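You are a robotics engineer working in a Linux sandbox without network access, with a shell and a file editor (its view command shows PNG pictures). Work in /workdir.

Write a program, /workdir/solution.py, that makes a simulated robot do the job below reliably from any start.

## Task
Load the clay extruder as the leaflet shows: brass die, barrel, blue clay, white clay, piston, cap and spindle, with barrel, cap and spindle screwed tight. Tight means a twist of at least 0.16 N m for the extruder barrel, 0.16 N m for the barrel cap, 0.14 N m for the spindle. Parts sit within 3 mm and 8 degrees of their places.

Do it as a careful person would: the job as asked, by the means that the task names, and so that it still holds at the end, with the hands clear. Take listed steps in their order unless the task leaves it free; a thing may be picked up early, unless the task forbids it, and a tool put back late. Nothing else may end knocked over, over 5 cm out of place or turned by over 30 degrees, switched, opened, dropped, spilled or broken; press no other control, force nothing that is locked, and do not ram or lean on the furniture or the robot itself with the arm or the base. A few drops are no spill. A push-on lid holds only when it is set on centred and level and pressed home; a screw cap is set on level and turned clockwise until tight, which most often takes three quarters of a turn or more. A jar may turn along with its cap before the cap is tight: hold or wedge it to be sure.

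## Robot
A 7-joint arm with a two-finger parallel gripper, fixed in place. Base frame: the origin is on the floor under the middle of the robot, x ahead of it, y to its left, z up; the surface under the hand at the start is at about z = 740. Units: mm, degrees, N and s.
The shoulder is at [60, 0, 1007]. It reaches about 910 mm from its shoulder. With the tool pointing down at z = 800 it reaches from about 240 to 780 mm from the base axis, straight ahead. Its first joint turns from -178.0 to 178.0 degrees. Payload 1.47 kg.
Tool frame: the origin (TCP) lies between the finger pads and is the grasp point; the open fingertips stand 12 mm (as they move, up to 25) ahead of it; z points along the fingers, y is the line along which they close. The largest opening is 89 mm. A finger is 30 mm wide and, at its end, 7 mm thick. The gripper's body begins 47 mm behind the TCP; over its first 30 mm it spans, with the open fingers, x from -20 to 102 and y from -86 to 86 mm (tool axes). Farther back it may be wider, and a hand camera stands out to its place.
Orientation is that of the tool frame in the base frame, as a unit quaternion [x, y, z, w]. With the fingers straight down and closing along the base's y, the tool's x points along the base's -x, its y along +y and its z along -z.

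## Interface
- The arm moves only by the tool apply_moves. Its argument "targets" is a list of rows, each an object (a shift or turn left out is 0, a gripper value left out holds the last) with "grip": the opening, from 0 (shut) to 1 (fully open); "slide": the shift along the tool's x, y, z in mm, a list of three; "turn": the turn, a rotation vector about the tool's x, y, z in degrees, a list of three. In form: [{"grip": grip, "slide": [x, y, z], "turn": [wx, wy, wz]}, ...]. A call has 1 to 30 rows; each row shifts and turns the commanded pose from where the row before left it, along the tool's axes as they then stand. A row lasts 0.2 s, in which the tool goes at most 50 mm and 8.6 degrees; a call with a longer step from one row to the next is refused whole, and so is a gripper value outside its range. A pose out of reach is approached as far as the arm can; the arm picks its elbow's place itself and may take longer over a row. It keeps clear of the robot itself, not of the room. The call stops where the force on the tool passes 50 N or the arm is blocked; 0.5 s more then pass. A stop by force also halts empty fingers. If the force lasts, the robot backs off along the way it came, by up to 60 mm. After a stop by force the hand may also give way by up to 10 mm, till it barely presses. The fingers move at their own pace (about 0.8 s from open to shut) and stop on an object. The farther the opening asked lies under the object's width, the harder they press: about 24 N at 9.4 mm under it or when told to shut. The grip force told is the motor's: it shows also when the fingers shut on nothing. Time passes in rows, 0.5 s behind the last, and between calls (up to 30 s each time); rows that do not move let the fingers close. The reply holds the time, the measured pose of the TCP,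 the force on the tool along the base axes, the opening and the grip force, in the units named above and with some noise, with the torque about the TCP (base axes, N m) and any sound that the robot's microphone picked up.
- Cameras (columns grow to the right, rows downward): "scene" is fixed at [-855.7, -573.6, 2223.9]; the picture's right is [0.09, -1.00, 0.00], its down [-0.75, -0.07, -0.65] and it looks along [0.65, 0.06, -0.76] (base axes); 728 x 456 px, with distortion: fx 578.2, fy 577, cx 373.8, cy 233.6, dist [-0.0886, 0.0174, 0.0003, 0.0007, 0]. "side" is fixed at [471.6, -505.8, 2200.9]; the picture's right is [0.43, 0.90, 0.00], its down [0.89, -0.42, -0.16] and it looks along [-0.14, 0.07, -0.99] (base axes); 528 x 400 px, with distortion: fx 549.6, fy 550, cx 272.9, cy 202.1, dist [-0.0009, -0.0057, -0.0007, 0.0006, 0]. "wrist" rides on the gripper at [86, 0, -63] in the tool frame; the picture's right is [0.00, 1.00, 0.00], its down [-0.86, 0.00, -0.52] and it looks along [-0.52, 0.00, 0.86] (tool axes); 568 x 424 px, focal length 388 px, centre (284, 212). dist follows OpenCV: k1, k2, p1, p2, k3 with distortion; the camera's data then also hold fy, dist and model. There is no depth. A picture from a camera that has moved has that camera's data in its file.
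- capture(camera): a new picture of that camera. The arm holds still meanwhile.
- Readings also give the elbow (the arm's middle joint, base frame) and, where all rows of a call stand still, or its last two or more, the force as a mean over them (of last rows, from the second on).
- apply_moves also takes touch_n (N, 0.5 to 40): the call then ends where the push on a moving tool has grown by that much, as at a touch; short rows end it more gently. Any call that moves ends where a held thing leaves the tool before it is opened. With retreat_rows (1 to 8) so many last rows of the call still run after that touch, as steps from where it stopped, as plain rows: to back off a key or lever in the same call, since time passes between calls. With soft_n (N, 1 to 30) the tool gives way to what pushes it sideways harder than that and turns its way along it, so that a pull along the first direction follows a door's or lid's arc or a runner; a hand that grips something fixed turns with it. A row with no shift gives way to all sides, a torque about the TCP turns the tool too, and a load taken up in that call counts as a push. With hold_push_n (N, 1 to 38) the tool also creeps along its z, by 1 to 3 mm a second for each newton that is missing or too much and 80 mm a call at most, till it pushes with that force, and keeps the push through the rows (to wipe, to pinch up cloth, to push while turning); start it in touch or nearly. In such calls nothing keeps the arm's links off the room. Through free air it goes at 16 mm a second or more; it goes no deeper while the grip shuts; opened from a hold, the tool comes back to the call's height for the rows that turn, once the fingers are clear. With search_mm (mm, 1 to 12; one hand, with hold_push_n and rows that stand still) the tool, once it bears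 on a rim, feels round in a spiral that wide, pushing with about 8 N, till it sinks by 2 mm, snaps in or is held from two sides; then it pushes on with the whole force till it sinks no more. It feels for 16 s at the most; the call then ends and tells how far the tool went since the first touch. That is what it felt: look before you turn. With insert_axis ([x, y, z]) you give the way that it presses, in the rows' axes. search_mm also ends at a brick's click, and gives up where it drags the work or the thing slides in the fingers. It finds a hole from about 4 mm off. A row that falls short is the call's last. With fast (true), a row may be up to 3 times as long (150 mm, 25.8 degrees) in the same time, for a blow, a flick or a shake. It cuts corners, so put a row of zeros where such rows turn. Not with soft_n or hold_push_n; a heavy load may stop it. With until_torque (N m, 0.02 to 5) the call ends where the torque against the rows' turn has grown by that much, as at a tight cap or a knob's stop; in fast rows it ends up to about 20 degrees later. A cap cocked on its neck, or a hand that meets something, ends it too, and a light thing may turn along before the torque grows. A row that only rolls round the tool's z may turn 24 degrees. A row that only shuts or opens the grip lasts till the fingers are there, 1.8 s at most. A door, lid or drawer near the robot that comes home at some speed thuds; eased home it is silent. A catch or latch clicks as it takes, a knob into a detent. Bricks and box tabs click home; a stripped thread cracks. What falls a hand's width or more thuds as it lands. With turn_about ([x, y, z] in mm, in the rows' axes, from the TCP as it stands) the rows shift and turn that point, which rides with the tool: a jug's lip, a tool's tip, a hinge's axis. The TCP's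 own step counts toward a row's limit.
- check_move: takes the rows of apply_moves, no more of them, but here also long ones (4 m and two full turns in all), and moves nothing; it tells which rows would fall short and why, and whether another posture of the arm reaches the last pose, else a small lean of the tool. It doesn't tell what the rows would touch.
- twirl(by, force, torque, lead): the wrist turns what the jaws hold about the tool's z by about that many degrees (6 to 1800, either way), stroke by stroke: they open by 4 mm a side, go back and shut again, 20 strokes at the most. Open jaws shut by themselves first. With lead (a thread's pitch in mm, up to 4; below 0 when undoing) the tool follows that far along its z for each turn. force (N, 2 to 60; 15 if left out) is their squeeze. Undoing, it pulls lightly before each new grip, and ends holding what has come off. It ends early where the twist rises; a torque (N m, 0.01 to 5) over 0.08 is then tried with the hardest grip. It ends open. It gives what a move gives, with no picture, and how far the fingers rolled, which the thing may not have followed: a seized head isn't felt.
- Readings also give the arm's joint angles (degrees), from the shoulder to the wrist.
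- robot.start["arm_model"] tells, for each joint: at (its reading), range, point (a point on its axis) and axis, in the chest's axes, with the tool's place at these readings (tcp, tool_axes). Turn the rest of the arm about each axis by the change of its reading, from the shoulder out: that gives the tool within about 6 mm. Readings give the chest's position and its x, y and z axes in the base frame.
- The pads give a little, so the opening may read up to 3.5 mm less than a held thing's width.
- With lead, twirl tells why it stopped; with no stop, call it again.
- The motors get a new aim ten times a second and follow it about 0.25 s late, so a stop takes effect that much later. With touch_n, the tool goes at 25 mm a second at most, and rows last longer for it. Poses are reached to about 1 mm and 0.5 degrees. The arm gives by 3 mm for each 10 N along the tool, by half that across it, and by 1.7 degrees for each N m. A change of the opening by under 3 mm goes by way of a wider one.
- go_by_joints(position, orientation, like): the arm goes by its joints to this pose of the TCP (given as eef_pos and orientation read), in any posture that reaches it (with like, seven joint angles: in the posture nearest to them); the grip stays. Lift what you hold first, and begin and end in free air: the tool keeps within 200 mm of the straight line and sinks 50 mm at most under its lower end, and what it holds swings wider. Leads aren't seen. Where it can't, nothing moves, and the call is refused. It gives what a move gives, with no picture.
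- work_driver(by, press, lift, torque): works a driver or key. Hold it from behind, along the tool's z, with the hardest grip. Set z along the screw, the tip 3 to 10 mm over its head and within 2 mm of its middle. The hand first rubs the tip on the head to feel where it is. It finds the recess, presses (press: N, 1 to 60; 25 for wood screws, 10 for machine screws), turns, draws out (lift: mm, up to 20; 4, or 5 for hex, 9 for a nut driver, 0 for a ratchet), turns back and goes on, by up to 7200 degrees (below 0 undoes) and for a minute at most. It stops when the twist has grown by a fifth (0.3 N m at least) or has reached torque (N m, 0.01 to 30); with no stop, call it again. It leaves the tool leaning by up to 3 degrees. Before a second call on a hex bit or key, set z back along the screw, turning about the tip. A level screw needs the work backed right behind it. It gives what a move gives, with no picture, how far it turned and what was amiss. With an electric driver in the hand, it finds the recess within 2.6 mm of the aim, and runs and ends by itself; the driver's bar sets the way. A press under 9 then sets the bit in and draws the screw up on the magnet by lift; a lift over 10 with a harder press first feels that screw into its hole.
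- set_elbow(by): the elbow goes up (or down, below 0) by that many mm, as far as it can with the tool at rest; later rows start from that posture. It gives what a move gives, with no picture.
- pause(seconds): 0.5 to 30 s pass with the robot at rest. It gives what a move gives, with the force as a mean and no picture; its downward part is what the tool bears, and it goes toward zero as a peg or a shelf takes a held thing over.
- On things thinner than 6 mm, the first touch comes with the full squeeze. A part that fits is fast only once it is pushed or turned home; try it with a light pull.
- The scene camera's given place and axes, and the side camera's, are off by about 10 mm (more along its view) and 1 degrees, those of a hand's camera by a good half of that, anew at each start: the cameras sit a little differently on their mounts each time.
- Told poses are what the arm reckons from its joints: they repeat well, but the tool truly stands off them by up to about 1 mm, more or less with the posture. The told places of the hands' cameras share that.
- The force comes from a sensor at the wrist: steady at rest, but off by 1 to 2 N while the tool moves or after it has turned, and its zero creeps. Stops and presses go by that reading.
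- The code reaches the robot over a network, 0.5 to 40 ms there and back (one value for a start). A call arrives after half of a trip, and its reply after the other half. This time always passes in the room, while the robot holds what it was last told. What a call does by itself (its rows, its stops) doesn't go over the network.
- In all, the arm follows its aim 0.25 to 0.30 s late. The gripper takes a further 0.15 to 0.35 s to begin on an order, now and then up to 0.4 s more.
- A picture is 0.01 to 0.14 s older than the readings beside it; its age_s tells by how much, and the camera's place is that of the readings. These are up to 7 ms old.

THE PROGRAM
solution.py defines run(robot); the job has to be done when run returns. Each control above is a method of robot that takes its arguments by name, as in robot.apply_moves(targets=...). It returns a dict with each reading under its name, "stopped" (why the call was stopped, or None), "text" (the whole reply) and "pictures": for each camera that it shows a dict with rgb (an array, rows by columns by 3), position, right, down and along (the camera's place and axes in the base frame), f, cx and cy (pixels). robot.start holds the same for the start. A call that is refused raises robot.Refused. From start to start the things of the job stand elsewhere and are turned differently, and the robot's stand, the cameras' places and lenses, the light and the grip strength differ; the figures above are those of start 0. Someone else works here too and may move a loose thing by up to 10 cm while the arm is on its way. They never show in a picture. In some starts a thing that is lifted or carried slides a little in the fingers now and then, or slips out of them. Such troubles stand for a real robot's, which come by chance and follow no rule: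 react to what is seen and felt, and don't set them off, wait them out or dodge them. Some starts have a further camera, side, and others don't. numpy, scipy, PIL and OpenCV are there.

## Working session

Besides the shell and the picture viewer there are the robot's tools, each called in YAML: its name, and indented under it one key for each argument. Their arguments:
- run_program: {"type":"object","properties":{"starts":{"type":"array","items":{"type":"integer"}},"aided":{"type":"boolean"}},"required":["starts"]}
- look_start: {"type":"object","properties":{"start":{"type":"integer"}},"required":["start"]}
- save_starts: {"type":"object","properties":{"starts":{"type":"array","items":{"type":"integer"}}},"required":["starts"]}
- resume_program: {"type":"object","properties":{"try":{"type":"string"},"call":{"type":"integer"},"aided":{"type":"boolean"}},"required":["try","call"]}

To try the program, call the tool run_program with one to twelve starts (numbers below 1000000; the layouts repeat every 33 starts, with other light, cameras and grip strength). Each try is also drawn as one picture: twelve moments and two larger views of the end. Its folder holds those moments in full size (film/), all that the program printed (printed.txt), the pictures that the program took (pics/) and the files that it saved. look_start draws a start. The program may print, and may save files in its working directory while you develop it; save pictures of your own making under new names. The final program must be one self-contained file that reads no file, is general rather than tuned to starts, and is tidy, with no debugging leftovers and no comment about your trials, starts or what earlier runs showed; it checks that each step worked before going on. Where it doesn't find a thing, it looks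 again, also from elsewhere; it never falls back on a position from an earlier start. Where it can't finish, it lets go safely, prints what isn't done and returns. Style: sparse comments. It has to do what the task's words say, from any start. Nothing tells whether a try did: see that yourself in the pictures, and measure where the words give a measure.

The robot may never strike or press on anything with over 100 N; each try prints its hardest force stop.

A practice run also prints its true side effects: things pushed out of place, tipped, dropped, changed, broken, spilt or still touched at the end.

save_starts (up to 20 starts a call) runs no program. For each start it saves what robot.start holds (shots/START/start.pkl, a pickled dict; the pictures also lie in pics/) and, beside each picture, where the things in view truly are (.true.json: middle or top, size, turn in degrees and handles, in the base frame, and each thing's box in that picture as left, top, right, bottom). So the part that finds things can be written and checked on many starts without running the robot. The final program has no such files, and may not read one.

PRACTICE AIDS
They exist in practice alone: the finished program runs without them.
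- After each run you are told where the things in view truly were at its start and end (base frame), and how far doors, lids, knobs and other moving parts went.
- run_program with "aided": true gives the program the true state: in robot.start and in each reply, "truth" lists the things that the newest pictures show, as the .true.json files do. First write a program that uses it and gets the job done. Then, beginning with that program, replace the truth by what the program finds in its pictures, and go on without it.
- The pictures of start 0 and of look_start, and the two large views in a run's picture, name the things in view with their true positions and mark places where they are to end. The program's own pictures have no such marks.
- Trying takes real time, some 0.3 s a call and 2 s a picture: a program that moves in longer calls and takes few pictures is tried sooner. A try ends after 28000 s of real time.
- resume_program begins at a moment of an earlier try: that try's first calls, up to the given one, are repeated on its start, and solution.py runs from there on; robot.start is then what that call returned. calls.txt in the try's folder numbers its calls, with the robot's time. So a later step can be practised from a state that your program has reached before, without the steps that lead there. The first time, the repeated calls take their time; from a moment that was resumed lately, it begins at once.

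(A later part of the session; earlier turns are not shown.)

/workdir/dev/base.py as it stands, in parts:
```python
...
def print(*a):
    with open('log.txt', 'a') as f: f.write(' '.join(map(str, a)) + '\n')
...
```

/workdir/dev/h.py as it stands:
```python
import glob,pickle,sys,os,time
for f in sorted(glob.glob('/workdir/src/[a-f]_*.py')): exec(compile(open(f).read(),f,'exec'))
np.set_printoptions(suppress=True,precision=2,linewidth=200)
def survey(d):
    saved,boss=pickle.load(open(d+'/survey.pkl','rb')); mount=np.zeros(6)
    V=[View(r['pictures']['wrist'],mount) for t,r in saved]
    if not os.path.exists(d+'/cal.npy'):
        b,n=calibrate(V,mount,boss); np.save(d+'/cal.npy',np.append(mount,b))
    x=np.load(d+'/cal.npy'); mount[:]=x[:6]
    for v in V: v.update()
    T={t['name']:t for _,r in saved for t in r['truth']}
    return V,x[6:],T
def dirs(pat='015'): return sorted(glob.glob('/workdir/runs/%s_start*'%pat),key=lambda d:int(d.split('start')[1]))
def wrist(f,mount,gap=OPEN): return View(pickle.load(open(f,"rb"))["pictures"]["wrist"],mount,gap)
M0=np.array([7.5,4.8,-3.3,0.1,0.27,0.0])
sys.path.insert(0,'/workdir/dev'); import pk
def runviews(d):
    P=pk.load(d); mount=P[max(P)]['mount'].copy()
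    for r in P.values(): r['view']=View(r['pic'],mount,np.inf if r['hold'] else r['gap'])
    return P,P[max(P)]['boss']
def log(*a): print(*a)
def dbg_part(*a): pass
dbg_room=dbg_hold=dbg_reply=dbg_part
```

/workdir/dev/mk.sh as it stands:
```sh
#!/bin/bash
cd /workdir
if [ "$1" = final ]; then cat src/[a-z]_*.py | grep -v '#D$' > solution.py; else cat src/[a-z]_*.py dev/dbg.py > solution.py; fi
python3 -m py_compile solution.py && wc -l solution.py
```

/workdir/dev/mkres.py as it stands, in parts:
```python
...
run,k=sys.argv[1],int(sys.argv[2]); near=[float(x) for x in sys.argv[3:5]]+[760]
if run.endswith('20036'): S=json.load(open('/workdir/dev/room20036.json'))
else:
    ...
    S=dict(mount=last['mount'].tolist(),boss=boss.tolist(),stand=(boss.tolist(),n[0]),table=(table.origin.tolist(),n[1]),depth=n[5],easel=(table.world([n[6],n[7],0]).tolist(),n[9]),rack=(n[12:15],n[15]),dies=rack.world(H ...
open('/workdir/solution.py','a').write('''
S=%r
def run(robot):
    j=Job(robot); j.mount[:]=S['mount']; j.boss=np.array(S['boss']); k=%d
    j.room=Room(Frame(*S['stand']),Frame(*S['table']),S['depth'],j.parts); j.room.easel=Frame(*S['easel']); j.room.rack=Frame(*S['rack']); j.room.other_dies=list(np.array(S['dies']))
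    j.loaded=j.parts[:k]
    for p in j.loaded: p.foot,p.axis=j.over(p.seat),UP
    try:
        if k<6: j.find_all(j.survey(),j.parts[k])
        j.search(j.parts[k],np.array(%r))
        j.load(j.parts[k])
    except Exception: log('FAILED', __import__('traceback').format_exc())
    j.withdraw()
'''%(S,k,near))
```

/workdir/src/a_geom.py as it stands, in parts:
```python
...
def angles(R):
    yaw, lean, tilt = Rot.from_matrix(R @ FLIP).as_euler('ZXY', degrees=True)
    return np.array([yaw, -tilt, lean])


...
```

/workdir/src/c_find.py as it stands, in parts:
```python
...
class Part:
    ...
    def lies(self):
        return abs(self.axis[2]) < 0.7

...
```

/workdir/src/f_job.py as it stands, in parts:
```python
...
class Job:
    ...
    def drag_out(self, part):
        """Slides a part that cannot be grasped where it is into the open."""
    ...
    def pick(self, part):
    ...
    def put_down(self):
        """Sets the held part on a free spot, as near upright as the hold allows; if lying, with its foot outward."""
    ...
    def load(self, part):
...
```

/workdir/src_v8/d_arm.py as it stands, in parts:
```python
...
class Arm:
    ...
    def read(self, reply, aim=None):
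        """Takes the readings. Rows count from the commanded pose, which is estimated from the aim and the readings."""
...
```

```bash
cd /workdir; dev/mk.sh && python3 dev/mkres.py 042_start25 2 474 298 && python3 - <<'E'
s=open('/workdir/solution.py').read()
s=s.replace('''        j.load(j.parts[k])
''','''        j.load(j.parts[k])
        G=globals(); w=j.parts[3]; sg,pn=standing_grasps,pinches
        if not w.lies():
            G['standing_grasps']=lambda part:(g for g in sg(part) if g[0].tilt==60)
            j.pick(w); j.hold.fit_to_stand=lambda:False; j.put_down(); G['standing_grasps']=sg
        for lo,hi,tl in ((0.9,1.1,50),(0.45,0.8,-35)):
            G['pinches']=lambda part:(o for o in pn(part) if lo<abs(part.axis@o[2][:,1])<hi and abs(angles(o[2])[1]-tl)<12)
            try: j.drag_out(w)
            except Trouble as t: log('TROUBLE',t)
''')
open('/workdir/solution.py','w').write(s)
E
python3 -m py_compile solution.py
```

```text
1666 solution.py
Traceback (most recent call last):
  File "/workdir/dev/mkres.py", line 6, in <module>
    exec(open('/workdir/dev/h.py').read()); P=pk.load(run); last=P[max(P)]; boss=last['boss']
                                              ~~~~~~~^^^^^
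  File "/workdir/dev/pk.py", line 4, in load
    with open(f'/workdir/runs/{d}/pics.pkl','rb') as f:
         ~~~~^^^^^^^^^^^^^^^^^^^^^^^^^^^^^^^^^^^^
FileNotFoundError: [Errno 2] No such file or directory: '/workdir/runs/<function run at 0x7fb5bfebc360>/pics.pkl'
```

resume_program:
  try: "042_start25"
  call: 234
  aided: true

```text
start 25: the program ran to its end; ended at 567 s after 17 calls; force stops 0; side effects: none; picture: runs/045_start25/film.png
truly, at the start (base frame, mm): brass die middle [342.0, 517.0, 774.0], turned -39.0 degrees; blue clay slug middle [453.0, 359.0, 753.0], turned -33.0 degrees; white clay slug middle [649.0, 61.0, 753.0], turned 90.0 degrees; piston middle [458.0, 241.0, 751.0], turned 126.0 degrees; extruder barrel middle [548.0, 545.0, 792.0], turned -71.0 degrees; barrel cap middle [594.0, 108.0, 755.0], turned -20.0 degrees; spindle middle [340.0, 307.0, 763.0], turned -1.0 degrees; black die middle [381.0, 486.0, 774.0], turned -39.0 degrees
truly, at the end (base frame, mm): brass die middle [513.0, 308.0, 812.0], turned -146.0 degrees; blue clay slug middle [474.0, 298.0, 753.0], turned 106.0 degrees; white clay slug middle [649.0, 61.0, 753.0], turned 90.0 degrees; piston middle [458.0, 241.0, 751.0], turned 126.0 degrees; extruder barrel middle [513.0, 308.0, 853.0], turned 64.0 degrees; barrel cap middle [594.0, 108.0, 755.0], turned -20.0 degrees; spindle middle [321.0, 301.0, 763.0], turned 29.0 degrees; black die middle [381.0, 486.0, 774.0], turned -39.0 degrees; die rack middle [362.0, 502.0, 758.0], turned -39.0 degrees; leaflet middle [803.0, 308.0, 873.0], turned -54.0 degrees; steel die middle [303.0, 549.0, 774.0], turned -39.0 degrees
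Not done: brass die, barrel, blue clay, white clay, piston, cap, spindle. Stopped at the brass die: the camera could not be calibrated
```

```bash
cd /workdir; sed -i 's/^run,k=/RUN,k=/; s/if run.endswith/if RUN.endswith/; s/pk.load(run)/pk.load(RUN)/; s/runs\/'"'"'+run+/runs\/'"'"'+RUN+/' dev/mkres.py; dev/mk.sh && python3 dev/mkres.py 042_start25 2 474 298 && python3 - <<'E'
s=open('/workdir/solution.py').read()
assert s.count('        j.load(j.parts[k])\n')==1
s=s.replace('''        j.load(j.parts[k])
''','''        j.load(j.parts[k])
        G=globals(); w=j.parts[3]; sg,pn=standing_grasps,pinches
        if not w.lies():
            G['standing_grasps']=lambda part:(g for g in sg(part) if g[0].tilt==60)
            j.pick(w); j.hold.fit_to_stand=lambda:False; j.put_down(); G['standing_grasps']=sg
        for lo,hi,tl in ((0.9,1.1,50),(0.45,0.8,-35)):
            G['pinches']=lambda part:(o for o in pn(part) if lo<abs(part.axis@o[2][:,1])<hi and abs(angles(o[2])[1]-tl)<12)
            try: j.drag_out(w)
            except Trouble as t: log('TROUBLE',t)
''')
open('/workdir/solution.py','w').write(s)
E
python3 -m py_compile solution.py; tail -22 solution.py | cut -c1-260
```

```text
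1666 solution.py
Job.__init__ = _new

S={'mount': [2.315696133384471, 2.3382871306177533, -2.8299071819391197, 0.2737016286170722, 0.09530435333784565, -0.21832607020728753], 'boss': [512.8538994642856, 307.2433178586874, 814.0], 'stand': ([512.8538994642856, 307.2433178586874, 814.0], 45.0), 'tab
def run(robot):
    j=Job(robot); j.mount[:]=S['mount']; j.boss=np.array(S['boss']); k=2
    j.room=Room(Frame(*S['stand']),Frame(*S['table']),S['depth'],j.parts); j.room.easel=Frame(*S['easel']); j.room.rack=Frame(*S['rack']); j.room.other_dies=list(np.array(S['dies']))
    j.loaded=j.parts[:k]
    for p in j.loaded: p.foot,p.axis=j.over(p.seat),UP
    try:
        if k<6: j.find_all(j.survey(),j.parts[k])
        j.search(j.parts[k],np.array([474.0, 298.0, 760]))
        j.load(j.parts[k])
        G=globals(); w=j.parts[3]; sg,pn=standing_grasps,pinches
        if not w.lies():
            G['standing_grasps']=lambda part:(g for g in sg(part) if g[0].tilt==60)
            j.pick(w); j.hold.fit_to_stand=lambda:False; j.put_down(); G['standing_grasps']=sg
        for lo,hi,tl in ((0.9,1.1,50),(0.45,0.8,-35)):
            G['pinches']=lambda part:(o for o in pn(part) if lo<abs(part.axis@o[2][:,1])<hi and abs(angles(o[2])[1]-tl)<12)
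            try: j.drag_out(w)
            except Trouble as t: log('TROUBLE',t)
    except Exception: log('FAILED', __import__('traceback').format_exc())
    j.withdraw()
```

resume_program:
  try: "042_start25"
  call: 234
  aided: true

```text
start 25: the program ran to its end; ended at 872 s after 202 calls; force stops 0; side effects: none; picture: runs/046_start25/film.png
truly, at the start (base frame, mm): brass die middle [342.0, 517.0, 774.0], turned -39.0 degrees; blue clay slug middle [453.0, 359.0, 753.0], turned -33.0 degrees; white clay slug middle [649.0, 61.0, 753.0], turned 90.0 degrees; piston middle [458.0, 241.0, 751.0], turned 126.0 degrees; extruder barrel middle [548.0, 545.0, 792.0], turned -71.0 degrees; barrel cap middle [594.0, 108.0, 755.0], turned -20.0 degrees; spindle middle [340.0, 307.0, 763.0], turned -1.0 degrees; black die middle [381.0, 486.0, 774.0], turned -39.0 degrees
truly, at the end (base frame, mm): blue clay slug middle [513.0, 307.0, 837.0], turned 20.0 degrees; white clay slug middle [685.0, 87.0, 756.0], turned -25.0 degrees; piston middle [458.0, 241.0, 751.0], turned 126.0 degrees; extruder barrel middle [513.0, 308.0, 853.0], turned 64.0 degrees; barrel cap middle [594.0, 108.0, 755.0], turned -20.0 degrees; spindle middle [321.0, 301.0, 763.0], turned 29.0 degrees
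```

```bash
cd /workdir; grep -v '^   \. ' runs/046_start25/log.txt | cut -c1-170 | tail -n +10; grep -A9 '^drag' runs/046_start25/log.txt | grep -v '^find\|TRUE' | cut -c1-150
```

```text
find blue clay [(0.37, 0, ([473.1, 297.4, 753.5])), (0.2, 90, ([471.9, 295.8, 755.7])), (0.0, 0, ([571.7, 125. , 753.5])), (0.0, 0, ([613.2, 409.2, 753.5]))]
  TRUE blue clay [474.0, 298.0, 753.0] tilt 0 yaw 106.0 err [-0.9 -0.6  0.5] 
find blue clay [(0.43, 0, ([473.7, 297.8, 753.5])), (0.18, 90, ([472.1, 297.3, 755.7]))]
  TRUE blue clay [474.0, 298.0, 753.0] tilt 0 yaw 106.0 err [-0.3 -0.2  0.5] 
find piston [(0.46, 0, ([457.9, 240.4, 751. ])), (0.13, 90, ([458.8, 235.5, 756. ])), (0.04, 90, ([556.9,  97.1, 756. ])), (0.02, 90, ([502.9, 263.9, 756. ]))]
  TRUE piston [458.0, 241.0, 751.0] tilt 0 yaw 126.0 err [-0.1 -0.6  0. ] 
find spindle [(0.3, 90, ([321.2, 300.4, 763. ])), (0.21, 75, ([320.6, 293.3, 756. ])), (0.13, 180, ([337.6, 277. , 784.1])), (0.06, 75, ([323.6, 298.9, 756. ]))]
  TRUE spindle [321.0, 301.0, 763.0] tilt 90 yaw 29.0 err [ 0.2 -0.5  0. ] -0.4
drag blue clay 8.2 [-10.  50.   0.] 42 [-46.  46.   0.]
confirm blue clay 0.52 [-0.8 -0.1  0. ]
  TRUE blue clay [474.0, 298.0, 753.0] tilt 0 yaw 106.0 err [-1.  -0.2  0.5] 
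find blue clay [(0.52, 0, ([428.5, 344. , 753.5])), (0.16, 90, ([430.3, 345.1, 755.7]))]
  TRUE blue clay [428.0, 344.0, 753.0] tilt 0 yaw 106.0 err [0.5 0.  0.5] 
plan blue clay 1.3 [123.  -0.   0.] theta 0 47
confirm blue clay 0.53 [-0.3  0.1  0. ]
  TRUE blue clay [428.0, 344.0, 753.0] tilt 0 yaw 106.0 err [0.1 0.1 0.5] 
  HOLD blue clay [428.0, 344.0, 754.0] tilt 0 mine 0.2 err(tool) [ 0.  -0.3  0.5] off axis [-84.9  36.8]
see_offset blue clay [-0.2  0.6 -0. ] 0.33
  HOLD blue clay [428.0, 344.0, 754.0] tilt 0 mine 0.2 err(tool) [-0.2 -0.3  0.5] off axis [-84.9  36.8]
see_slide blue clay [1.2 0.6] 0.38 null 0.38
  HOLD blue clay [514.0, 308.0, 959.0] tilt 0 mine 0.2 err(tool) [-0.7 -0.4  0.3] off axis [1.1 0.8]
  HOLD blue clay [514.0, 308.0, 927.0] tilt 0 mine 0.2 err(tool) [-0.8 -0.7 -0.4] off axis [1.1 0.8]
touch blue clay depth 1.9 of 9.7
  HOLD blue clay [514.0, 308.0, 917.0] tilt 0 mine 0.3 err(tool) [-0.8 -0.6  0.4] off axis [1.1 0.8]
searched blue clay depth 9.4
  HOLD blue clay [512.0, 306.0, 909.0] tilt 1 mine 1.1 err(tool) [-0.8 -0.6 -0.1] off axis [-0.9 -1.2]
mounted blue clay [ 0.4 -2.3  0. ] edges 0.38 like 0.66
  TRUE blue clay [513.0, 307.0, 837.0] tilt 0 yaw 20.0 err [-0.1  0.2  0.5] 
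plan white clay 12.0 [86. 60.  0.] theta 60 47
confirm white clay 0.45 [ 0.6 -0.9  0. ]
  TRUE white clay [649.0, 61.0, 753.0] tilt 0 yaw 90.0 err [ 0.8 -1.   0.5] 
  HOLD white clay [650.0, 61.0, 753.0] tilt 0 mine 0.1 err(tool) [-0.1  0.1 -1.2] off axis [ 137.1 -246.2]
put down white clay [720.2   9.8 756.8] [-0.5 -0.9 -0. ]
find white clay [(0.41, 90, ([714.2,  -3. , 755.7])), (0.17, 0, ([712.7,  -5.8, 753.5])), (0.03, 90, ([677.4, -20.6, 755.7])), (0.02, 0, ([743.8, -14.9, 753.5]))]
  TRUE white clay [714.0, -3.0, 756.0] tilt 91 yaw 79.0 err [ 0.2 -0.  -0.3] -109.0
drag white clay 3.9 [-30.  50.   0.] 38 [-56.3  32.5   0. ]
confirm white clay 0.52 [-0.3 -0.6  0. ]
  TRUE white clay [714.0, -3.0, 756.0] tilt 91 yaw 79.0 err [-0.3 -0.5 -0.3] -109.7
find white clay [(0.39, 90, ([654.4,  30.3, 755.7])), (0.17, 0, ([654.8,  30.1, 753.5])), (0.05, 90, ([676.4,  11.2, 755.7])), (0.04, 90, ([662.2,  53.6, 755.7]))]
  TRUE white clay [654.0, 30.0, 756.0] tilt 91 yaw -24.0 err [ 0.4  0.3 -0.3] -4.6
drag white clay 4.2 [-90. -35.   0.] 50 [32.5 56.3  0. ]
confirm white clay 0.36 [-0.1 -0.5  0. ]
  TRUE white clay [654.0, 30.0, 756.0] tilt 91 yaw -24.0 err [ 0.4 -0.2 -0.3] -4.3
find white clay [(0.41, 90, ([685.9,  86.8, 755.7])), (0.15, 0, ([684.7,  83.8, 753.5])), (0.07, 90, ([698.1, 109.6, 755.7])), (0.05, 90, ([710.3,  71.2, 755.7]))]
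  TRUE white clay [685.0, 87.0, 756.0] tilt 91 yaw -25.0 err [ 0.9 -0.2 -0.3] -3.0
drag blue clay 8.2 [-10.  50.   0.] 42 [-46.  46.   0.]
   . #62 t655 [403.2 309.7 815.5] [-10.1  50.3  -0.1] F [0.5 0.1 0.1] gap 42.5 j [ 33  13  25 139 -89  50 142]   
   . #63 picture 19
confirm blue clay 0.52 [-0.8 -0.1  0. ]
   . #64 t659 [454.6 300.6 771.3] [-10.2  50.3  -0.2] F [-0.1 -0.1 -0.3] gap 42.5 j [  31   24   20  133 -100   49  146]   
   . #65 t661 [454.4 300.6 771.2] [-10.1  50.3  -0.1] F [ 0.  -0.2  0.1] gap 30.4 j [  31   24   20  133 -100   49  146]   
   . #66 t664 [409.  347.3 771.3] [-10.1  50.3  -0.1] F [ 0.  -0.1  0.1] gap 30.4 j [ 36  26  25 130 -92  56 146]   
   . #67 t666 [409.  347.3 771.3] [-10.1  50.2  -0.1] F [0.  0.1 0. ] gap 46.4 j [ 36  26  25 130 -92  55 146]   
   . #68 t667 [364.  355.3 809.7] [-10.1  50.2  -0.1] F [ 0.1  0.4 -0.3] gap 46.4 j [ 39  18  29 134 -83  57 143]   
--
drag white clay 3.9 [-30.  50.   0.] 38 [-56.3  32.5   0. ]
   . #146 t785 [657.3  29.1 816.2] [-30.1  50.    0.1] F [ 0.1  0.  -0.3] gap 38.2 j [  10   26   -2  118 -104   28  133]   
   . #147 picture 31
confirm white clay 0.52 [-0.3 -0.6  0. ]
   . #148 t789 [702.6   1.8 770.9] [-30.1  50.    0.1] F [ 0.  -0.2  0.2] gap 38.2 j [   6   38   -3  106 -109   26  136]   
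   . #149 t790 [702.6   1.7 770.9] [-30.2  50.    0.2] F [ 0.  -0.3  0.4] gap 27.3 j [   6   38   -3  107 -109   26  136]   
   . #150 t794 [645.9  35.1 770.9] [-30.1  50.    0.1] F [-0.1  0.1 -0.3] gap 27.3 j [  10   31   -1  118 -111   31  142]   
   . #151 t795 [645.9  35.1 770.9] [-30.1  50.    0.1] F [-0.4  0.2  0. ] gap 42.9 j [  10   31   -1  118 -111   31  142]   
   . #152 t797 [605.9  58.3 809.1] [-30.1  50.1   0.1] F [-0.3 -0.1  0. ] gap 42.9 j [  13   21    0  128 -105   33  139]   
--
drag white clay 4.2 [-90. -35.   0.] 50 [32.5 56.3  0. ]
   . #178 t836 [654.5 -17.4 828.2] [-89.8 -35.1   0.1] F [-0.4  0.1  0.2] gap 49.5 j [ -2  40 -15  87  46  71  53]   
   . #179 picture 35
confirm white clay 0.36 [-0.1 -0.5  0. ]
   . #180 t839 [654.   23.1 771.6] [-90.3 -35.    0. ] F [0.2 0.2 0.3] gap 49.5 j [  0  44 -12  90  50  63  51]   
   . #181 t841 [654.   22.9 771.7] [-90.3 -35.    0. ] F [0.1 0.1 0.1] gap 37.8 j [  0  44 -12  91  50  63  51]   
   . #182 t844 [686.5  78.8 771.4] [-90.3 -35.    0. ] F [0.1 0.  0. ] gap 37.8 j [  4  49 -10  83  50  62  58]   
   . #183 t846 [686.5  78.7 771.3] [-90.3 -35.    0. ] F [ 0.  -0.1 -0.1] gap 53.4 j [  4  49 -10  83  50  62  58]   
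   . #184 t847 [686.1  43.5 819.7] [-90.3 -34.9   0.1] F [ 0.1 -0.2 -0.3] gap 53.4 j [  1  44 -12  82  47  68  59]   
```

View /workdir/runs/046_start25/film.png

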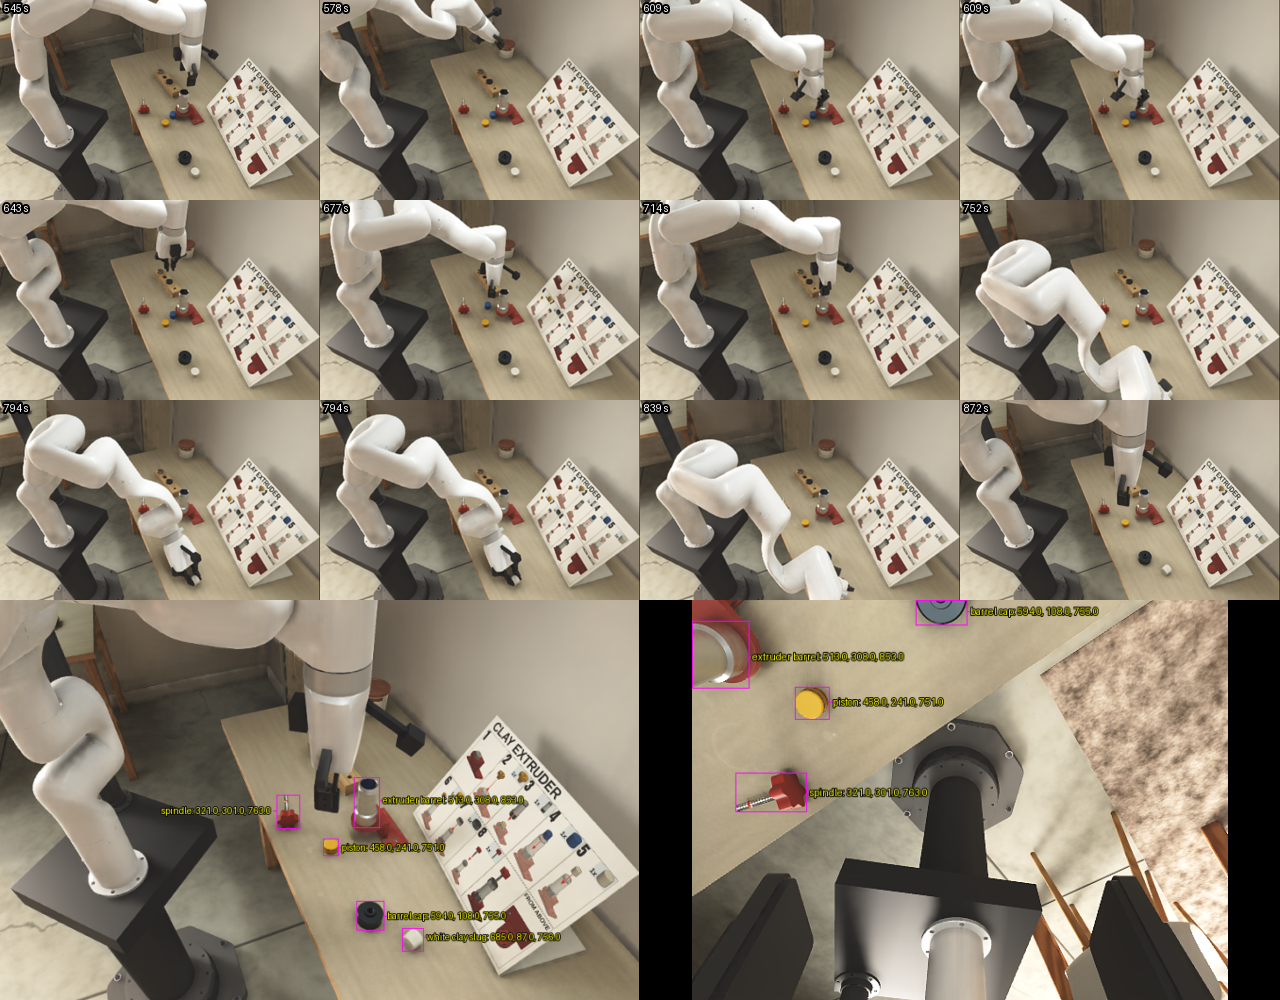

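```bash
cd /workdir; dev/mk.sh final && cp solution.py final_047.py && rm -rf src_v9 && cp -r src src_v9
awk 'length>120{print FILENAME": "FNR" long"}' solution.py; grep -nE 'dbg_|log\(|#D|truth|open\(|pickle' solution.py; python3 -m pyflakes solution.py 2>&1 | head; diff final_043.py solution.py | head -190; python3 -c "print([s%33 for s in (30002,30005,30008,30011,30014,30017,30020,30023,30026,30029,30031,30033)])"
```

```text
1596 solution.py
148:    r, g, b = np.moveaxis(np.log(image + 8), -1, 0)
466:        return np.log(view.sample(view.pixel(circle(centre, radius, 16))).sum(-1) + 24)
python3.13: No module named pyflakes
6c6
< from itertools import chain, islice
---
> from itertools import chain, islice, product
229a230,234
>     def hull(self, foot, axis, side):
>         """A few points round each ring; side is square to the axis."""
>         plane = np.array([np.cross(axis, side), side])
>         return np.vstack([foot + h * axis + circle(0, r + lobe, 8)[:, :2] @ plane for h, r, lobe in self.rings])
> 
403a409,411
>     def hull(self):
>         return self.shape.hull(self.foot, self.axis, square_to(UP if self.lies() else SIDE, self.axis))
> 
660a669,672
> def meets_palm(points):
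>     return any(z < -43 and x > -35 for x, _, z in points)
> 
> 
704a717,721
> def part_gap(points, part):
>     return np.min([tube_gap(points, part.foot, part.axis, low, high, r + lobe)
>                    for low, high, r, lobe in part.shape.tubes], 0)
> 
> 
726,729c743
<         for part in self.parts:
<             if part.foot is not None and part not in skip:
<                 gaps.append(np.min([tube_gap(points, part.foot, part.axis, low, high, r + lobe)
<                                     for low, high, r, lobe in part.shape.tubes], 0))
---
>         gaps += [part_gap(points, part) for part in self.parts if part.foot is not None and part not in skip]
735a750,759
>     def way_out(self, part):
>         """The shift along the table that best takes a part into the open."""
>         shifts = 65 * heading(np.arange(0, 360, 15))
>         stations = np.multiply.outer([0.06, 0.15, 0.3, 0.6, 1], shifts)
>         gaps = self.gaps(part.hull() + stations[:, :, None], [part])[1:].min((0, 3))
>         ends = part.point(part.waist) + shifts
>         space = np.minimum(np.minimum(gaps[-1], 45), self.table.local(ends)[:, 0] - 50)
>         stretch = np.abs(np.linalg.norm((ends - SHOULDER)[:, :2], axis=1) - 550)
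>         return shifts[np.argmax(space + 15 * np.minimum(gaps.min(0), 0) - stretch / 10)]
> 
826,828c850
<         plane = np.array([self.across, SIDE])
<         return np.vstack([self.foot + h * self.axis + circle(0, r + lobe, 8)[:, :2] @ plane
<                           for h, r, lobe in self.part.shape.rings])
---
>         return self.part.shape.hull(self.foot, self.axis, SIDE)
877a900,919
> def pinches(part):
>     """Low grips from any side, good enough to slide a part along the table, as (cost, p, R, opening)."""
>     length = 2 * min(part.waist, part.shape.length - part.waist)
>     for yaw in range(0, 360, 10):
>         endwise = abs(part.axis @ heading(yaw + 90))
>         sidewise = np.linalg.norm(np.cross(part.axis, heading(yaw + 90)))
>         opening = 4 * round((part.width * sidewise + length * endwise) / 4) + 10
>         hand = hand_points(opening)
>         for tilt, short in product((0, 20, -20, 35, -35, 50, 60), (-6, 0, 5)) if opening < OPEN else ():
>             R = attitude(yaw, tilt)
>             tips = part.point(part.waist) - short * np.sign(tilt) * heading(yaw)
>             p = level(tips - fingertip(opening) * R[:, 2], TABLE + 4 - (hand @ R[2]).min())
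>             if part_gap(p + hand @ R.T, part).min() > 2 and not meets_palm((part.hull() - p) @ R):
>                 yield abs(tilt) / 40 + (short + 6) ** 2 / 40 + 4 * endwise * sidewise, p, R, opening
> 
> 
> def approach(p, R):
>     return [(p - back * R[:, 2], R) for back in (70, 45, 25, 10, 0)]
> 
> 
1151a1194,1198
>     def find_again(self, part):
>         waist = part.point(part.waist)
>         if not self.inspect(part):
>             self.search(part, waist)
> 
1174c1221
<         groups, after = {}, {}
---
>         options, after = [], {}
1176c1223
<             if any(z < -43 and x > -35 for x, _, z in hold.part_points()):
---
>             if meets_palm(hold.part_points()):
1184c1231
<                 poses = [(p - back * R[:, 2], R) for back in (70, 45, 25, 10, 0)] + [(p + 30 * UP, R)]
---
>                 poses = approach(p, R) + [(p + 30 * UP, R)]
1187,1189c1234,1245
<                     total += sum(5 for failed in self.failed if np.trace(failed.T @ R) > 2.75)
<                     groups.setdefault(hold.width + play, []).append((total, poses, hold, hold.width + play))
<         return merge(*[self.room.best(options, hand_points(opening), [part]) for opening, options in groups.items()],
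---
>                     options.append((total + self.doubt(R), poses, hold, hold.width + play))
>         return self.clear_grips(options, part)
> 
>     def doubt(self, R):
>         return sum(5 for failed in self.failed if np.trace(failed.T @ R) > 2.75)
> 
>     def clear_grips(self, options, part):
>         """Those of the options (cost, poses, ..., opening) that are clear, best first."""
>         groups = {}
>         for option in options:
>             groups.setdefault(option[-1], []).append(option)
>         return merge(*[self.room.best(group, hand_points(opening), [part]) for opening, group in groups.items()],
1201a1258,1274
>     def drag_out(self, part):
>         """Slides a part that cannot be grasped where it is into the open."""
>         arm, expected, shift = self.arm, part.point(part.waist), self.room.way_out(part)
>         options = [(cost + self.doubt(R), approach(p, R) + [(p + t * shift, R) for t in (0.3, 0.6, 1)], p, opening)
>                    for cost, p, R, opening in pinches(part)]
>         arm.grip(part.width / 2)
>         _, poses, p, opening = self.go_to_first(self.clear_grips(options, part), 'there is no room to grasp it')
>         arm.grip(opening)
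>         if self.confirm(part):
>             p = p + level(part.point(part.waist) - expected, 0)
>         self.reach_in(p, poses[0][1])
>         arm.grip(0)
>         arm.shift(p + shift, step=5, touch_n=10)
>         part.foot = part.foot + level(arm.p - p, 0)
>         self.release()
>         self.find_again(part)
> 
1209c1282,1283
<                 raise Trouble('there is no room to grasp it')
---
>                 self.drag_out(part)
>                 continue
1276,1278c1350
<         waist = part.point(part.waist)
<         if not self.inspect(part):
<             self.search(part, waist)
---
>         self.find_again(part)
[5, 8, 11, 14, 17, 20, 23, 26, 29, 32, 1, 3]
```

run_program:
  starts: [30002,30005,30008,30011,30014,30017,30020,30023,30026,30029,30031,30033]

```text
start 30002: the program ran to its end; ended at 676 s after 265 calls; force stops 0; side effects: none; picture: runs/047_start30002/film.png
truly, at the start (base frame, mm): brass die middle [242.0, 619.0, 774.0], turned -26.0 degrees; blue clay slug middle [614.0, 218.0, 753.0], turned 4.0 degrees; white clay slug middle [417.0, 445.0, 753.0], turned -148.0 degrees; piston middle [441.0, 527.0, 751.0], turned -34.0 degrees; extruder barrel middle [292.0, 400.0, 792.0], turned -167.0 degrees; barrel cap middle [430.0, 300.0, 755.0], turned -130.0 degrees; spindle middle [519.0, 661.0, 763.0], turned -78.0 degrees; leaflet middle [767.0, 368.0, 873.0], turned -62.0 degrees
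truly, at the end (base frame, mm): brass die middle [476.0, 413.0, 812.0], turned -135.0 degrees; blue clay slug middle [476.0, 414.0, 837.0], turned 103.0 degrees; white clay slug middle [478.0, 415.0, 864.0], turned -2.0 degrees; piston middle [478.0, 414.0, 889.0], turned -98.0 degrees; extruder barrel middle [477.0, 414.0, 853.0], turned 179.0 degrees; barrel cap middle [477.0, 414.0, 906.0], turned -92.0 degrees; spindle middle [477.0, 414.0, 945.0], turned 52.0 degrees; black die middle [286.0, 597.0, 774.0], turned -26.0 degrees

start 30005: the program ran to its end; ended at 1040 s after 428 calls; force stops 0; side effects: none; picture: runs/047_start30005/film.png
truly, at the start (base frame, mm): brass die middle [249.0, 545.0, 774.0], turned -46.0 degrees; blue clay slug middle [490.0, 176.0, 753.0], turned -152.0 degrees; white clay slug middle [403.0, 354.0, 753.0], turned -36.0 degrees; piston middle [459.0, 556.0, 751.0], turned -7.0 degrees; extruder barrel middle [148.0, 491.0, 792.0], turned -152.0 degrees; barrel cap middle [449.0, 275.0, 755.0], turned 78.0 degrees; spindle middle [393.0, 203.0, 763.0], turned -134.0 degrees; black die middle [284.0, 509.0, 774.0], turned -46.0 degrees; die rack middle [266.0, 527.0, 758.0], turned -46.0 degrees; leaflet middle [817.0, 211.0, 873.0], turned -32.0 degrees
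truly, at the end (base frame, mm): brass die middle [478.0, 343.0, 812.0], turned -135.0 degrees; blue clay slug middle [477.0, 343.0, 837.0], turned -147.0 degrees; white clay slug middle [478.0, 342.0, 864.0], turned -34.0 degrees; piston middle [478.0, 344.0, 889.0], turned -17.0 degrees; extruder barrel middle [477.0, 343.0, 853.0], turned 168.0 degrees; barrel cap middle [477.0, 343.0, 906.0], turned -150.0 degrees; spindle middle [477.0, 343.0, 945.0], turned 42.0 degrees; black die middle [284.0, 509.0, 774.0], turned -46.0 degrees; die rack middle [266.0, 527.0, 758.0], turned -46.0 degrees

start 30008: the program ran to its end; ended at 638 s after 218 calls; force stops 0; side effects: none; picture: runs/047_start30008/film.png
truly, at the start (base frame, mm): brass die middle [338.0, 566.0, 774.0], turned -48.0 degrees; blue clay slug middle [638.0, 76.0, 753.0], turned 141.0 degrees; white clay slug middle [720.0, 26.0, 753.0], turned -37.0 degrees; piston middle [450.0, 341.0, 751.0], turned 48.0 degrees; extruder barrel middle [504.0, 253.0, 792.0], turned 135.0 degrees; barrel cap middle [594.0, 164.0, 755.0], turned 124.0 degrees; spindle middle [667.0, 433.0, 763.0], turned -94.0 degrees; black die middle [372.0, 529.0, 774.0], turned -48.0 degrees; die rack middle [355.0, 548.0, 758.0], turned -48.0 degrees
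truly, at the end (base frame, mm): brass die middle [512.0, 308.0, 812.0], turned -108.0 degrees; blue clay slug middle [512.0, 307.0, 837.0], turned 172.0 degrees; white clay slug middle [514.0, 307.0, 864.0], turned 1.0 degrees; piston middle [513.0, 308.0, 889.0], turned -4.0 degrees; extruder barrel middle [513.0, 308.0, 853.0], turned 79.0 degrees; barrel cap middle [513.0, 308.0, 906.0], turned 175.0 degrees; spindle middle [512.0, 308.0, 945.0], turned -162.0 degrees; black die middle [372.0, 529.0, 774.0], turned -48.0 degrees

start 30011: the program ran to its end; ended at 714 s after 265 calls; force stops 0; side effects: none; picture: runs/047_start30011/film.png
truly, at the start (base frame, mm): brass die middle [298.0, 617.0, 774.0], turned -54.0 degrees; blue clay slug middle [465.0, 245.0, 753.0], turned 45.0 degrees; white clay slug middle [194.0, 339.0, 753.0], turned -110.0 degrees; piston middle [133.0, 443.0, 751.0], turned 9.0 degrees; extruder barrel middle [315.0, 281.0, 792.0], turned -122.0 degrees; barrel cap middle [318.0, 446.0, 755.0], turned 140.0 degrees; spindle middle [346.0, 117.0, 763.0], turned -42.0 degrees; black die middle [328.0, 576.0, 774.0], turned -54.0 degrees
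truly, at the end (base frame, mm): brass die middle [371.0, 308.0, 812.0], turned -138.0 degrees; blue clay slug middle [372.0, 308.0, 837.0], turned 105.0 degrees; white clay slug middle [372.0, 309.0, 864.0], turned 177.0 degrees; piston middle [372.0, 308.0, 889.0], turned -26.0 degrees; extruder barrel middle [371.0, 308.0, 853.0], turned -105.0 degrees; barrel cap middle [371.0, 308.0, 906.0], turned 116.0 degrees; spindle middle [371.0, 308.0, 945.0], turned -134.0 degrees; leaflet middle [635.0, 343.0, 873.0], turned -43.0 degrees

start 30014: the program ran to its end; ended at 686 s after 243 calls; force stops 0; side effects: none; picture: runs/047_start30014/film.png
truly, at the start (base frame, mm): brass die middle [248.0, 520.0, 774.0], turned -42.0 degrees; blue clay slug middle [250.0, 301.0, 753.0], turned -105.0 degrees; white clay slug middle [487.0, 190.0, 753.0], turned 29.0 degrees; piston middle [293.0, 370.0, 751.0], turned -149.0 degrees; extruder barrel middle [530.0, 112.0, 792.0], turned 105.0 degrees; barrel cap middle [591.0, -25.0, 755.0], turned -59.0 degrees; spindle middle [420.0, 470.0, 763.0], turned -138.0 degrees; black die middle [285.0, 486.0, 774.0], turned -42.0 degrees; die rack middle [266.0, 503.0, 758.0], turned -42.0 degrees; steel die middle [211.0, 553.0, 774.0], turned -42.0 degrees
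truly, at the end (base frame, mm): brass die middle [406.0, 272.0, 812.0], turned -144.0 degrees; blue clay slug middle [406.0, 271.0, 837.0], turned -131.0 degrees; white clay slug middle [407.0, 273.0, 864.0], turned 70.0 degrees; piston middle [407.0, 272.0, 889.0], turned -170.0 degrees; extruder barrel middle [407.0, 272.0, 853.0], turned 132.0 degrees; barrel cap middle [407.0, 272.0, 906.0], turned -19.0 degrees; spindle middle [406.0, 272.0, 945.0], turned -126.0 degrees; black die middle [285.0, 486.0, 774.0], turned -42.0 degrees; leaflet middle [729.0, 246.0, 873.0], turned -45.0 degrees; die rack middle [266.0, 503.0, 758.0], turned -42.0 degrees

start 30017: the program ran to its end; ended at 967 s after 411 calls; force stops 0; side effects: none; picture: runs/047_start30017/film.png
truly, at the start (base frame, mm): brass die middle [329.0, 507.0, 774.0], turned -51.0 degrees; blue clay slug middle [526.0, 192.0, 753.0], turned -41.0 degrees; white clay slug middle [683.0, 70.0, 753.0], turned -100.0 degrees; piston middle [440.0, 312.0, 751.0], turned -110.0 degrees; extruder barrel middle [528.0, 525.0, 792.0], turned -82.0 degrees; barrel cap middle [597.0, 174.0, 755.0], turned -38.0 degrees; spindle middle [311.0, 331.0, 763.0], turned 34.0 degrees; black die middle [361.0, 468.0, 774.0], turned -51.0 degrees; steel die middle [298.0, 546.0, 774.0], turned -51.0 degrees; die rack middle [345.0, 488.0, 758.0], turned -51.0 degrees
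truly, at the end (base frame, mm): brass die middle [513.0, 308.0, 812.0], turned -155.0 degrees; blue clay slug middle [512.0, 307.0, 837.0], turned 32.0 degrees; white clay slug middle [513.0, 306.0, 864.0], turned -76.0 degrees; piston middle [513.0, 308.0, 889.0], turned 112.0 degrees; extruder barrel middle [513.0, 308.0, 853.0], turned -100.0 degrees; barrel cap middle [513.0, 308.0, 906.0], turned -46.0 degrees; spindle middle [513.0, 307.0, 945.0], turned 27.0 degrees; black die middle [361.0, 468.0, 774.0], turned -51.0 degrees; die rack middle [345.0, 488.0, 758.0], turned -51.0 degrees

start 30020: the program ran to its end; ended at 671 s after 231 calls; force stops 0; side effects: none; picture: runs/047_start30020/film.png
truly, at the start (base frame, mm): brass die middle [234.0, 474.0, 774.0], turned -66.0 degrees; blue clay slug middle [426.0, 154.0, 753.0], turned 144.0 degrees; white clay slug middle [321.0, 265.0, 753.0], turned -80.0 degrees; piston middle [373.0, 196.0, 751.0], turned 37.0 degrees; extruder barrel middle [613.0, 448.0, 792.0], turned 157.0 degrees; barrel cap middle [683.0, 84.0, 755.0], turned 97.0 degrees; spindle middle [533.0, 360.0, 771.0], turned -48.0 degrees; black die middle [254.0, 428.0, 774.0], turned -66.0 degrees; die rack middle [244.0, 451.0, 758.0], turned -66.0 degrees; steel die middle [214.0, 520.0, 774.0], turned -66.0 degrees
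truly, at the end (base frame, mm): brass die middle [478.0, 273.0, 812.0], turned -143.0 degrees; blue clay slug middle [477.0, 273.0, 837.0], turned 172.0 degrees; white clay slug middle [477.0, 273.0, 864.0], turned -92.0 degrees; piston middle [477.0, 272.0, 889.0], turned 84.0 degrees; extruder barrel middle [477.0, 272.0, 853.0], turned 151.0 degrees; barrel cap middle [477.0, 272.0, 906.0], turned 134.0 degrees; spindle middle [477.0, 273.0, 945.0], turned -139.0 degrees; black die middle [254.0, 428.0, 774.0], turned -66.0 degrees

start 30023: the program ran to its end; ended at 694 s after 257 calls; force stops 0; side effects: none; picture: runs/047_start30023/film.png
truly, at the start (base frame, mm): brass die middle [192.0, 553.0, 774.0], turned -46.0 degrees; blue clay slug middle [448.0, 138.0, 753.0], turned -71.0 degrees; white clay slug middle [203.0, 387.0, 753.0], turned 76.0 degrees; piston middle [357.0, 209.0, 751.0], turned -97.0 degrees; extruder barrel middle [92.0, 452.0, 792.0], turned 20.0 degrees; barrel cap middle [319.0, 275.0, 755.0], turned -125.0 degrees; spindle middle [295.0, 651.0, 763.0], turned -119.0 degrees; black die middle [227.0, 517.0, 774.0], turned -46.0 degrees; die rack middle [210.0, 535.0, 758.0], turned -46.0 degrees
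truly, at the end (base frame, mm): brass die middle [372.0, 308.0, 812.0], turned -138.0 degrees; blue clay slug middle [371.0, 309.0, 837.0], turned -58.0 degrees; white clay slug middle [371.0, 307.0, 864.0], turned 54.0 degrees; piston middle [371.0, 308.0, 889.0], turned 3.0 degrees; extruder barrel middle [371.0, 308.0, 853.0], turned -21.0 degrees; barrel cap middle [371.0, 308.0, 906.0], turned 89.0 degrees; spindle middle [371.0, 308.0, 945.0], turned -116.0 degrees; black die middle [227.0, 517.0, 774.0], turned -46.0 degrees; die rack middle [210.0, 535.0, 758.0], turned -46.0 degrees

start 30026: the program ran to its end; ended at 617 s after 217 calls; force stops 0; side effects: none; picture: runs/047_start30026/film.png
truly, at the start (base frame, mm): brass die middle [327.0, 498.0, 774.0], turned -52.0 degrees; blue clay slug middle [672.0, 2.0, 753.0], turned 125.0 degrees; white clay slug middle [492.0, 12.0, 753.0], turned 6.0 degrees; piston middle [232.0, 384.0, 751.0], turned -38.0 degrees; extruder barrel middle [281.0, 282.0, 792.0], turned -94.0 degrees; barrel cap middle [451.0, 100.0, 755.0], turned -20.0 degrees; spindle middle [364.0, 168.0, 763.0], turned -26.0 degrees; leaflet middle [732.0, 204.0, 873.0], turned -58.0 degrees
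truly, at the end (base frame, mm): brass die middle [443.0, 237.0, 812.0], turned -139.0 degrees; blue clay slug middle [441.0, 237.0, 837.0], turned -158.0 degrees; white clay slug middle [441.0, 236.0, 864.0], turned 41.0 degrees; piston middle [442.0, 236.0, 889.0], turned -69.0 degrees; extruder barrel middle [442.0, 237.0, 853.0], turned -111.0 degrees; barrel cap middle [442.0, 237.0, 906.0], turned -16.0 degrees; spindle middle [442.0, 237.0, 945.0], turned -130.0 degrees; leaflet middle [732.0, 204.0, 873.0], turned -58.0 degrees; black die middle [358.0, 458.0, 774.0], turned -52.0 degrees; die rack middle [343.0, 478.0, 758.0], turned -52.0 degrees

start 30029: the program ran to its end; ended at 675 s after 255 calls; force stops 0; side effects: none; picture: runs/047_start30029/film.png
truly, at the start (base frame, mm): brass die middle [266.0, 692.0, 774.0], turned -31.0 degrees; blue clay slug middle [448.0, 368.0, 753.0], turned 136.0 degrees; white clay slug middle [531.0, 319.0, 753.0], turned 106.0 degrees; piston middle [113.0, 583.0, 751.0], turned -8.0 degrees; extruder barrel middle [354.0, 347.0, 792.0], turned 77.0 degrees; barrel cap middle [472.0, 261.0, 755.0], turned -10.0 degrees; spindle middle [511.0, 619.0, 763.0], turned 54.0 degrees; black die middle [309.0, 666.0, 774.0], turned -31.0 degrees; steel die middle [224.0, 718.0, 774.0], turned -31.0 degrees; die rack middle [288.0, 679.0, 758.0], turned -31.0 degrees
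truly, at the end (base frame, mm): brass die middle [442.0, 450.0, 812.0], turned -115.0 degrees; blue clay slug middle [442.0, 450.0, 837.0], turned -126.0 degrees; white clay slug middle [442.0, 450.0, 864.0], turned 121.0 degrees; piston middle [442.0, 449.0, 889.0], turned -43.0 degrees; extruder barrel middle [442.0, 449.0, 853.0], turned 77.0 degrees; barrel cap middle [442.0, 449.0, 906.0], turned 5.0 degrees; spindle middle [442.0, 449.0, 945.0], turned -151.0 degrees

start 30031: the program ran to its end; ended at 673 s after 253 calls; force stops 0; side effects: none; picture: runs/047_start30031/film.png
truly, at the start (base frame, mm): brass die middle [285.0, 514.0, 774.0], turned -29.0 degrees; blue clay slug middle [306.0, 326.0, 753.0], turned 5.0 degrees; white clay slug middle [542.0, 177.0, 753.0], turned 87.0 degrees; piston middle [428.0, 152.0, 751.0], turned -96.0 degrees; extruder barrel middle [412.0, 361.0, 792.0], turned -137.0 degrees; barrel cap middle [562.0, 431.0, 755.0], turned 146.0 degrees; spindle middle [630.0, 367.0, 763.0], turned 126.0 degrees
truly, at the end (base frame, mm): brass die middle [513.0, 308.0, 812.0], turned -141.0 degrees; blue clay slug middle [511.0, 308.0, 837.0], turned -7.0 degrees; white clay slug middle [513.0, 309.0, 864.0], turned 152.0 degrees; piston middle [514.0, 307.0, 889.0], turned -85.0 degrees; extruder barrel middle [513.0, 308.0, 853.0], turned -147.0 degrees; barrel cap middle [513.0, 308.0, 906.0], turned 136.0 degrees; spindle middle [513.0, 307.0, 945.0], turned 32.0 degrees; black die middle [329.0, 490.0, 774.0], turned -29.0 degrees; die rack middle [307.0, 502.0, 758.0], turned -29.0 degrees

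start 30033: the program ran to its end; ended at 645 s after 247 calls; force stops 0; side effects: none; picture: runs/047_start30033/film.png
truly, at the start (base frame, mm): brass die middle [472.0, -338.0, 774.0], turned -139.0 degrees; blue clay slug middle [35.0, -544.0, 753.0], turned 145.0 degrees; white clay slug middle [183.0, -535.0, 753.0], turned -32.0 degrees; piston middle [305.0, -277.0, 751.0], turned 100.0 degrees; extruder barrel middle [74.0, -467.0, 792.0], turned 148.0 degrees; barrel cap middle [479.0, -559.0, 755.0], turned -17.0 degrees; spindle middle [123.0, -604.0, 763.0], turned 130.0 degrees; black die middle [434.0, -370.0, 774.0], turned -139.0 degrees; die rack middle [453.0, -354.0, 758.0], turned -139.0 degrees; steel die middle [510.0, -305.0, 774.0], turned -139.0 degrees
truly, at the end (base frame, mm): brass die middle [238.0, -513.0, 812.0], turned 110.0 degrees; blue clay slug middle [237.0, -511.0, 837.0], turned 177.0 degrees; white clay slug middle [237.0, -514.0, 864.0], turned 121.0 degrees; piston middle [237.0, -513.0, 889.0], turned 70.0 degrees; extruder barrel middle [237.0, -513.0, 853.0], turned 165.0 degrees; barrel cap middle [237.0, -513.0, 906.0], turned -40.0 degrees; spindle middle [237.0, -513.0, 945.0], turned -67.0 degrees; black die middle [434.0, -370.0, 774.0], turned -139.0 degrees; die rack middle [453.0, -354.0, 758.0], turned -139.0 degrees
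```

```bash
cd /workdir; cmp solution.py final_047.py && echo same; for d in runs/047_*; do echo "$d printed=$(wc -c < $d/printed.txt) twirls=$(grep -c twirl $d/calls.txt) pics=$(ls $d/pics/*_wrist.png | wc -l)"; done
python3 - <<'E'
from PIL import Image, ImageDraw
import glob,os
for s in ('30005','30017'):
    fs=sorted(glob.glob(f'runs/047_start{s}/pics/*_wrist.png'))[22:]
    W,H,C=190,142,10
    im=Image.new('RGB',(W*C,H*((len(fs)+C-1)//C)))
    for i,f in enumerate(fs):
        p=Image.open(f).convert('RGB').resize((W,H)); ImageDraw.Draw(p).text((3,3),os.path.basename(f)[:3],fill=(255,255,0)); im.paste(p,((i%C)*W,(i//C)*H))
    im.save(f'/tmp/s{s}.png')
E
```

```text
same
runs/047_start30002 printed=0 twirls=4 pics=59
runs/047_start30005 printed=0 twirls=6 pics=87
runs/047_start30008 printed=0 twirls=6 pics=52
runs/047_start30011 printed=0 twirls=6 pics=64
runs/047_start30014 printed=0 twirls=6 pics=59
runs/047_start30017 printed=0 twirls=6 pics=84
runs/047_start30020 printed=0 twirls=6 pics=57
runs/047_start30023 printed=0 twirls=6 pics=59
runs/047_start30026 printed=0 twirls=6 pics=54
runs/047_start30029 printed=0 twirls=4 pics=58
runs/047_start30031 printed=0 twirls=5 pics=58
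runs/047_start30033 printed=0 twirls=5 pics=56
```

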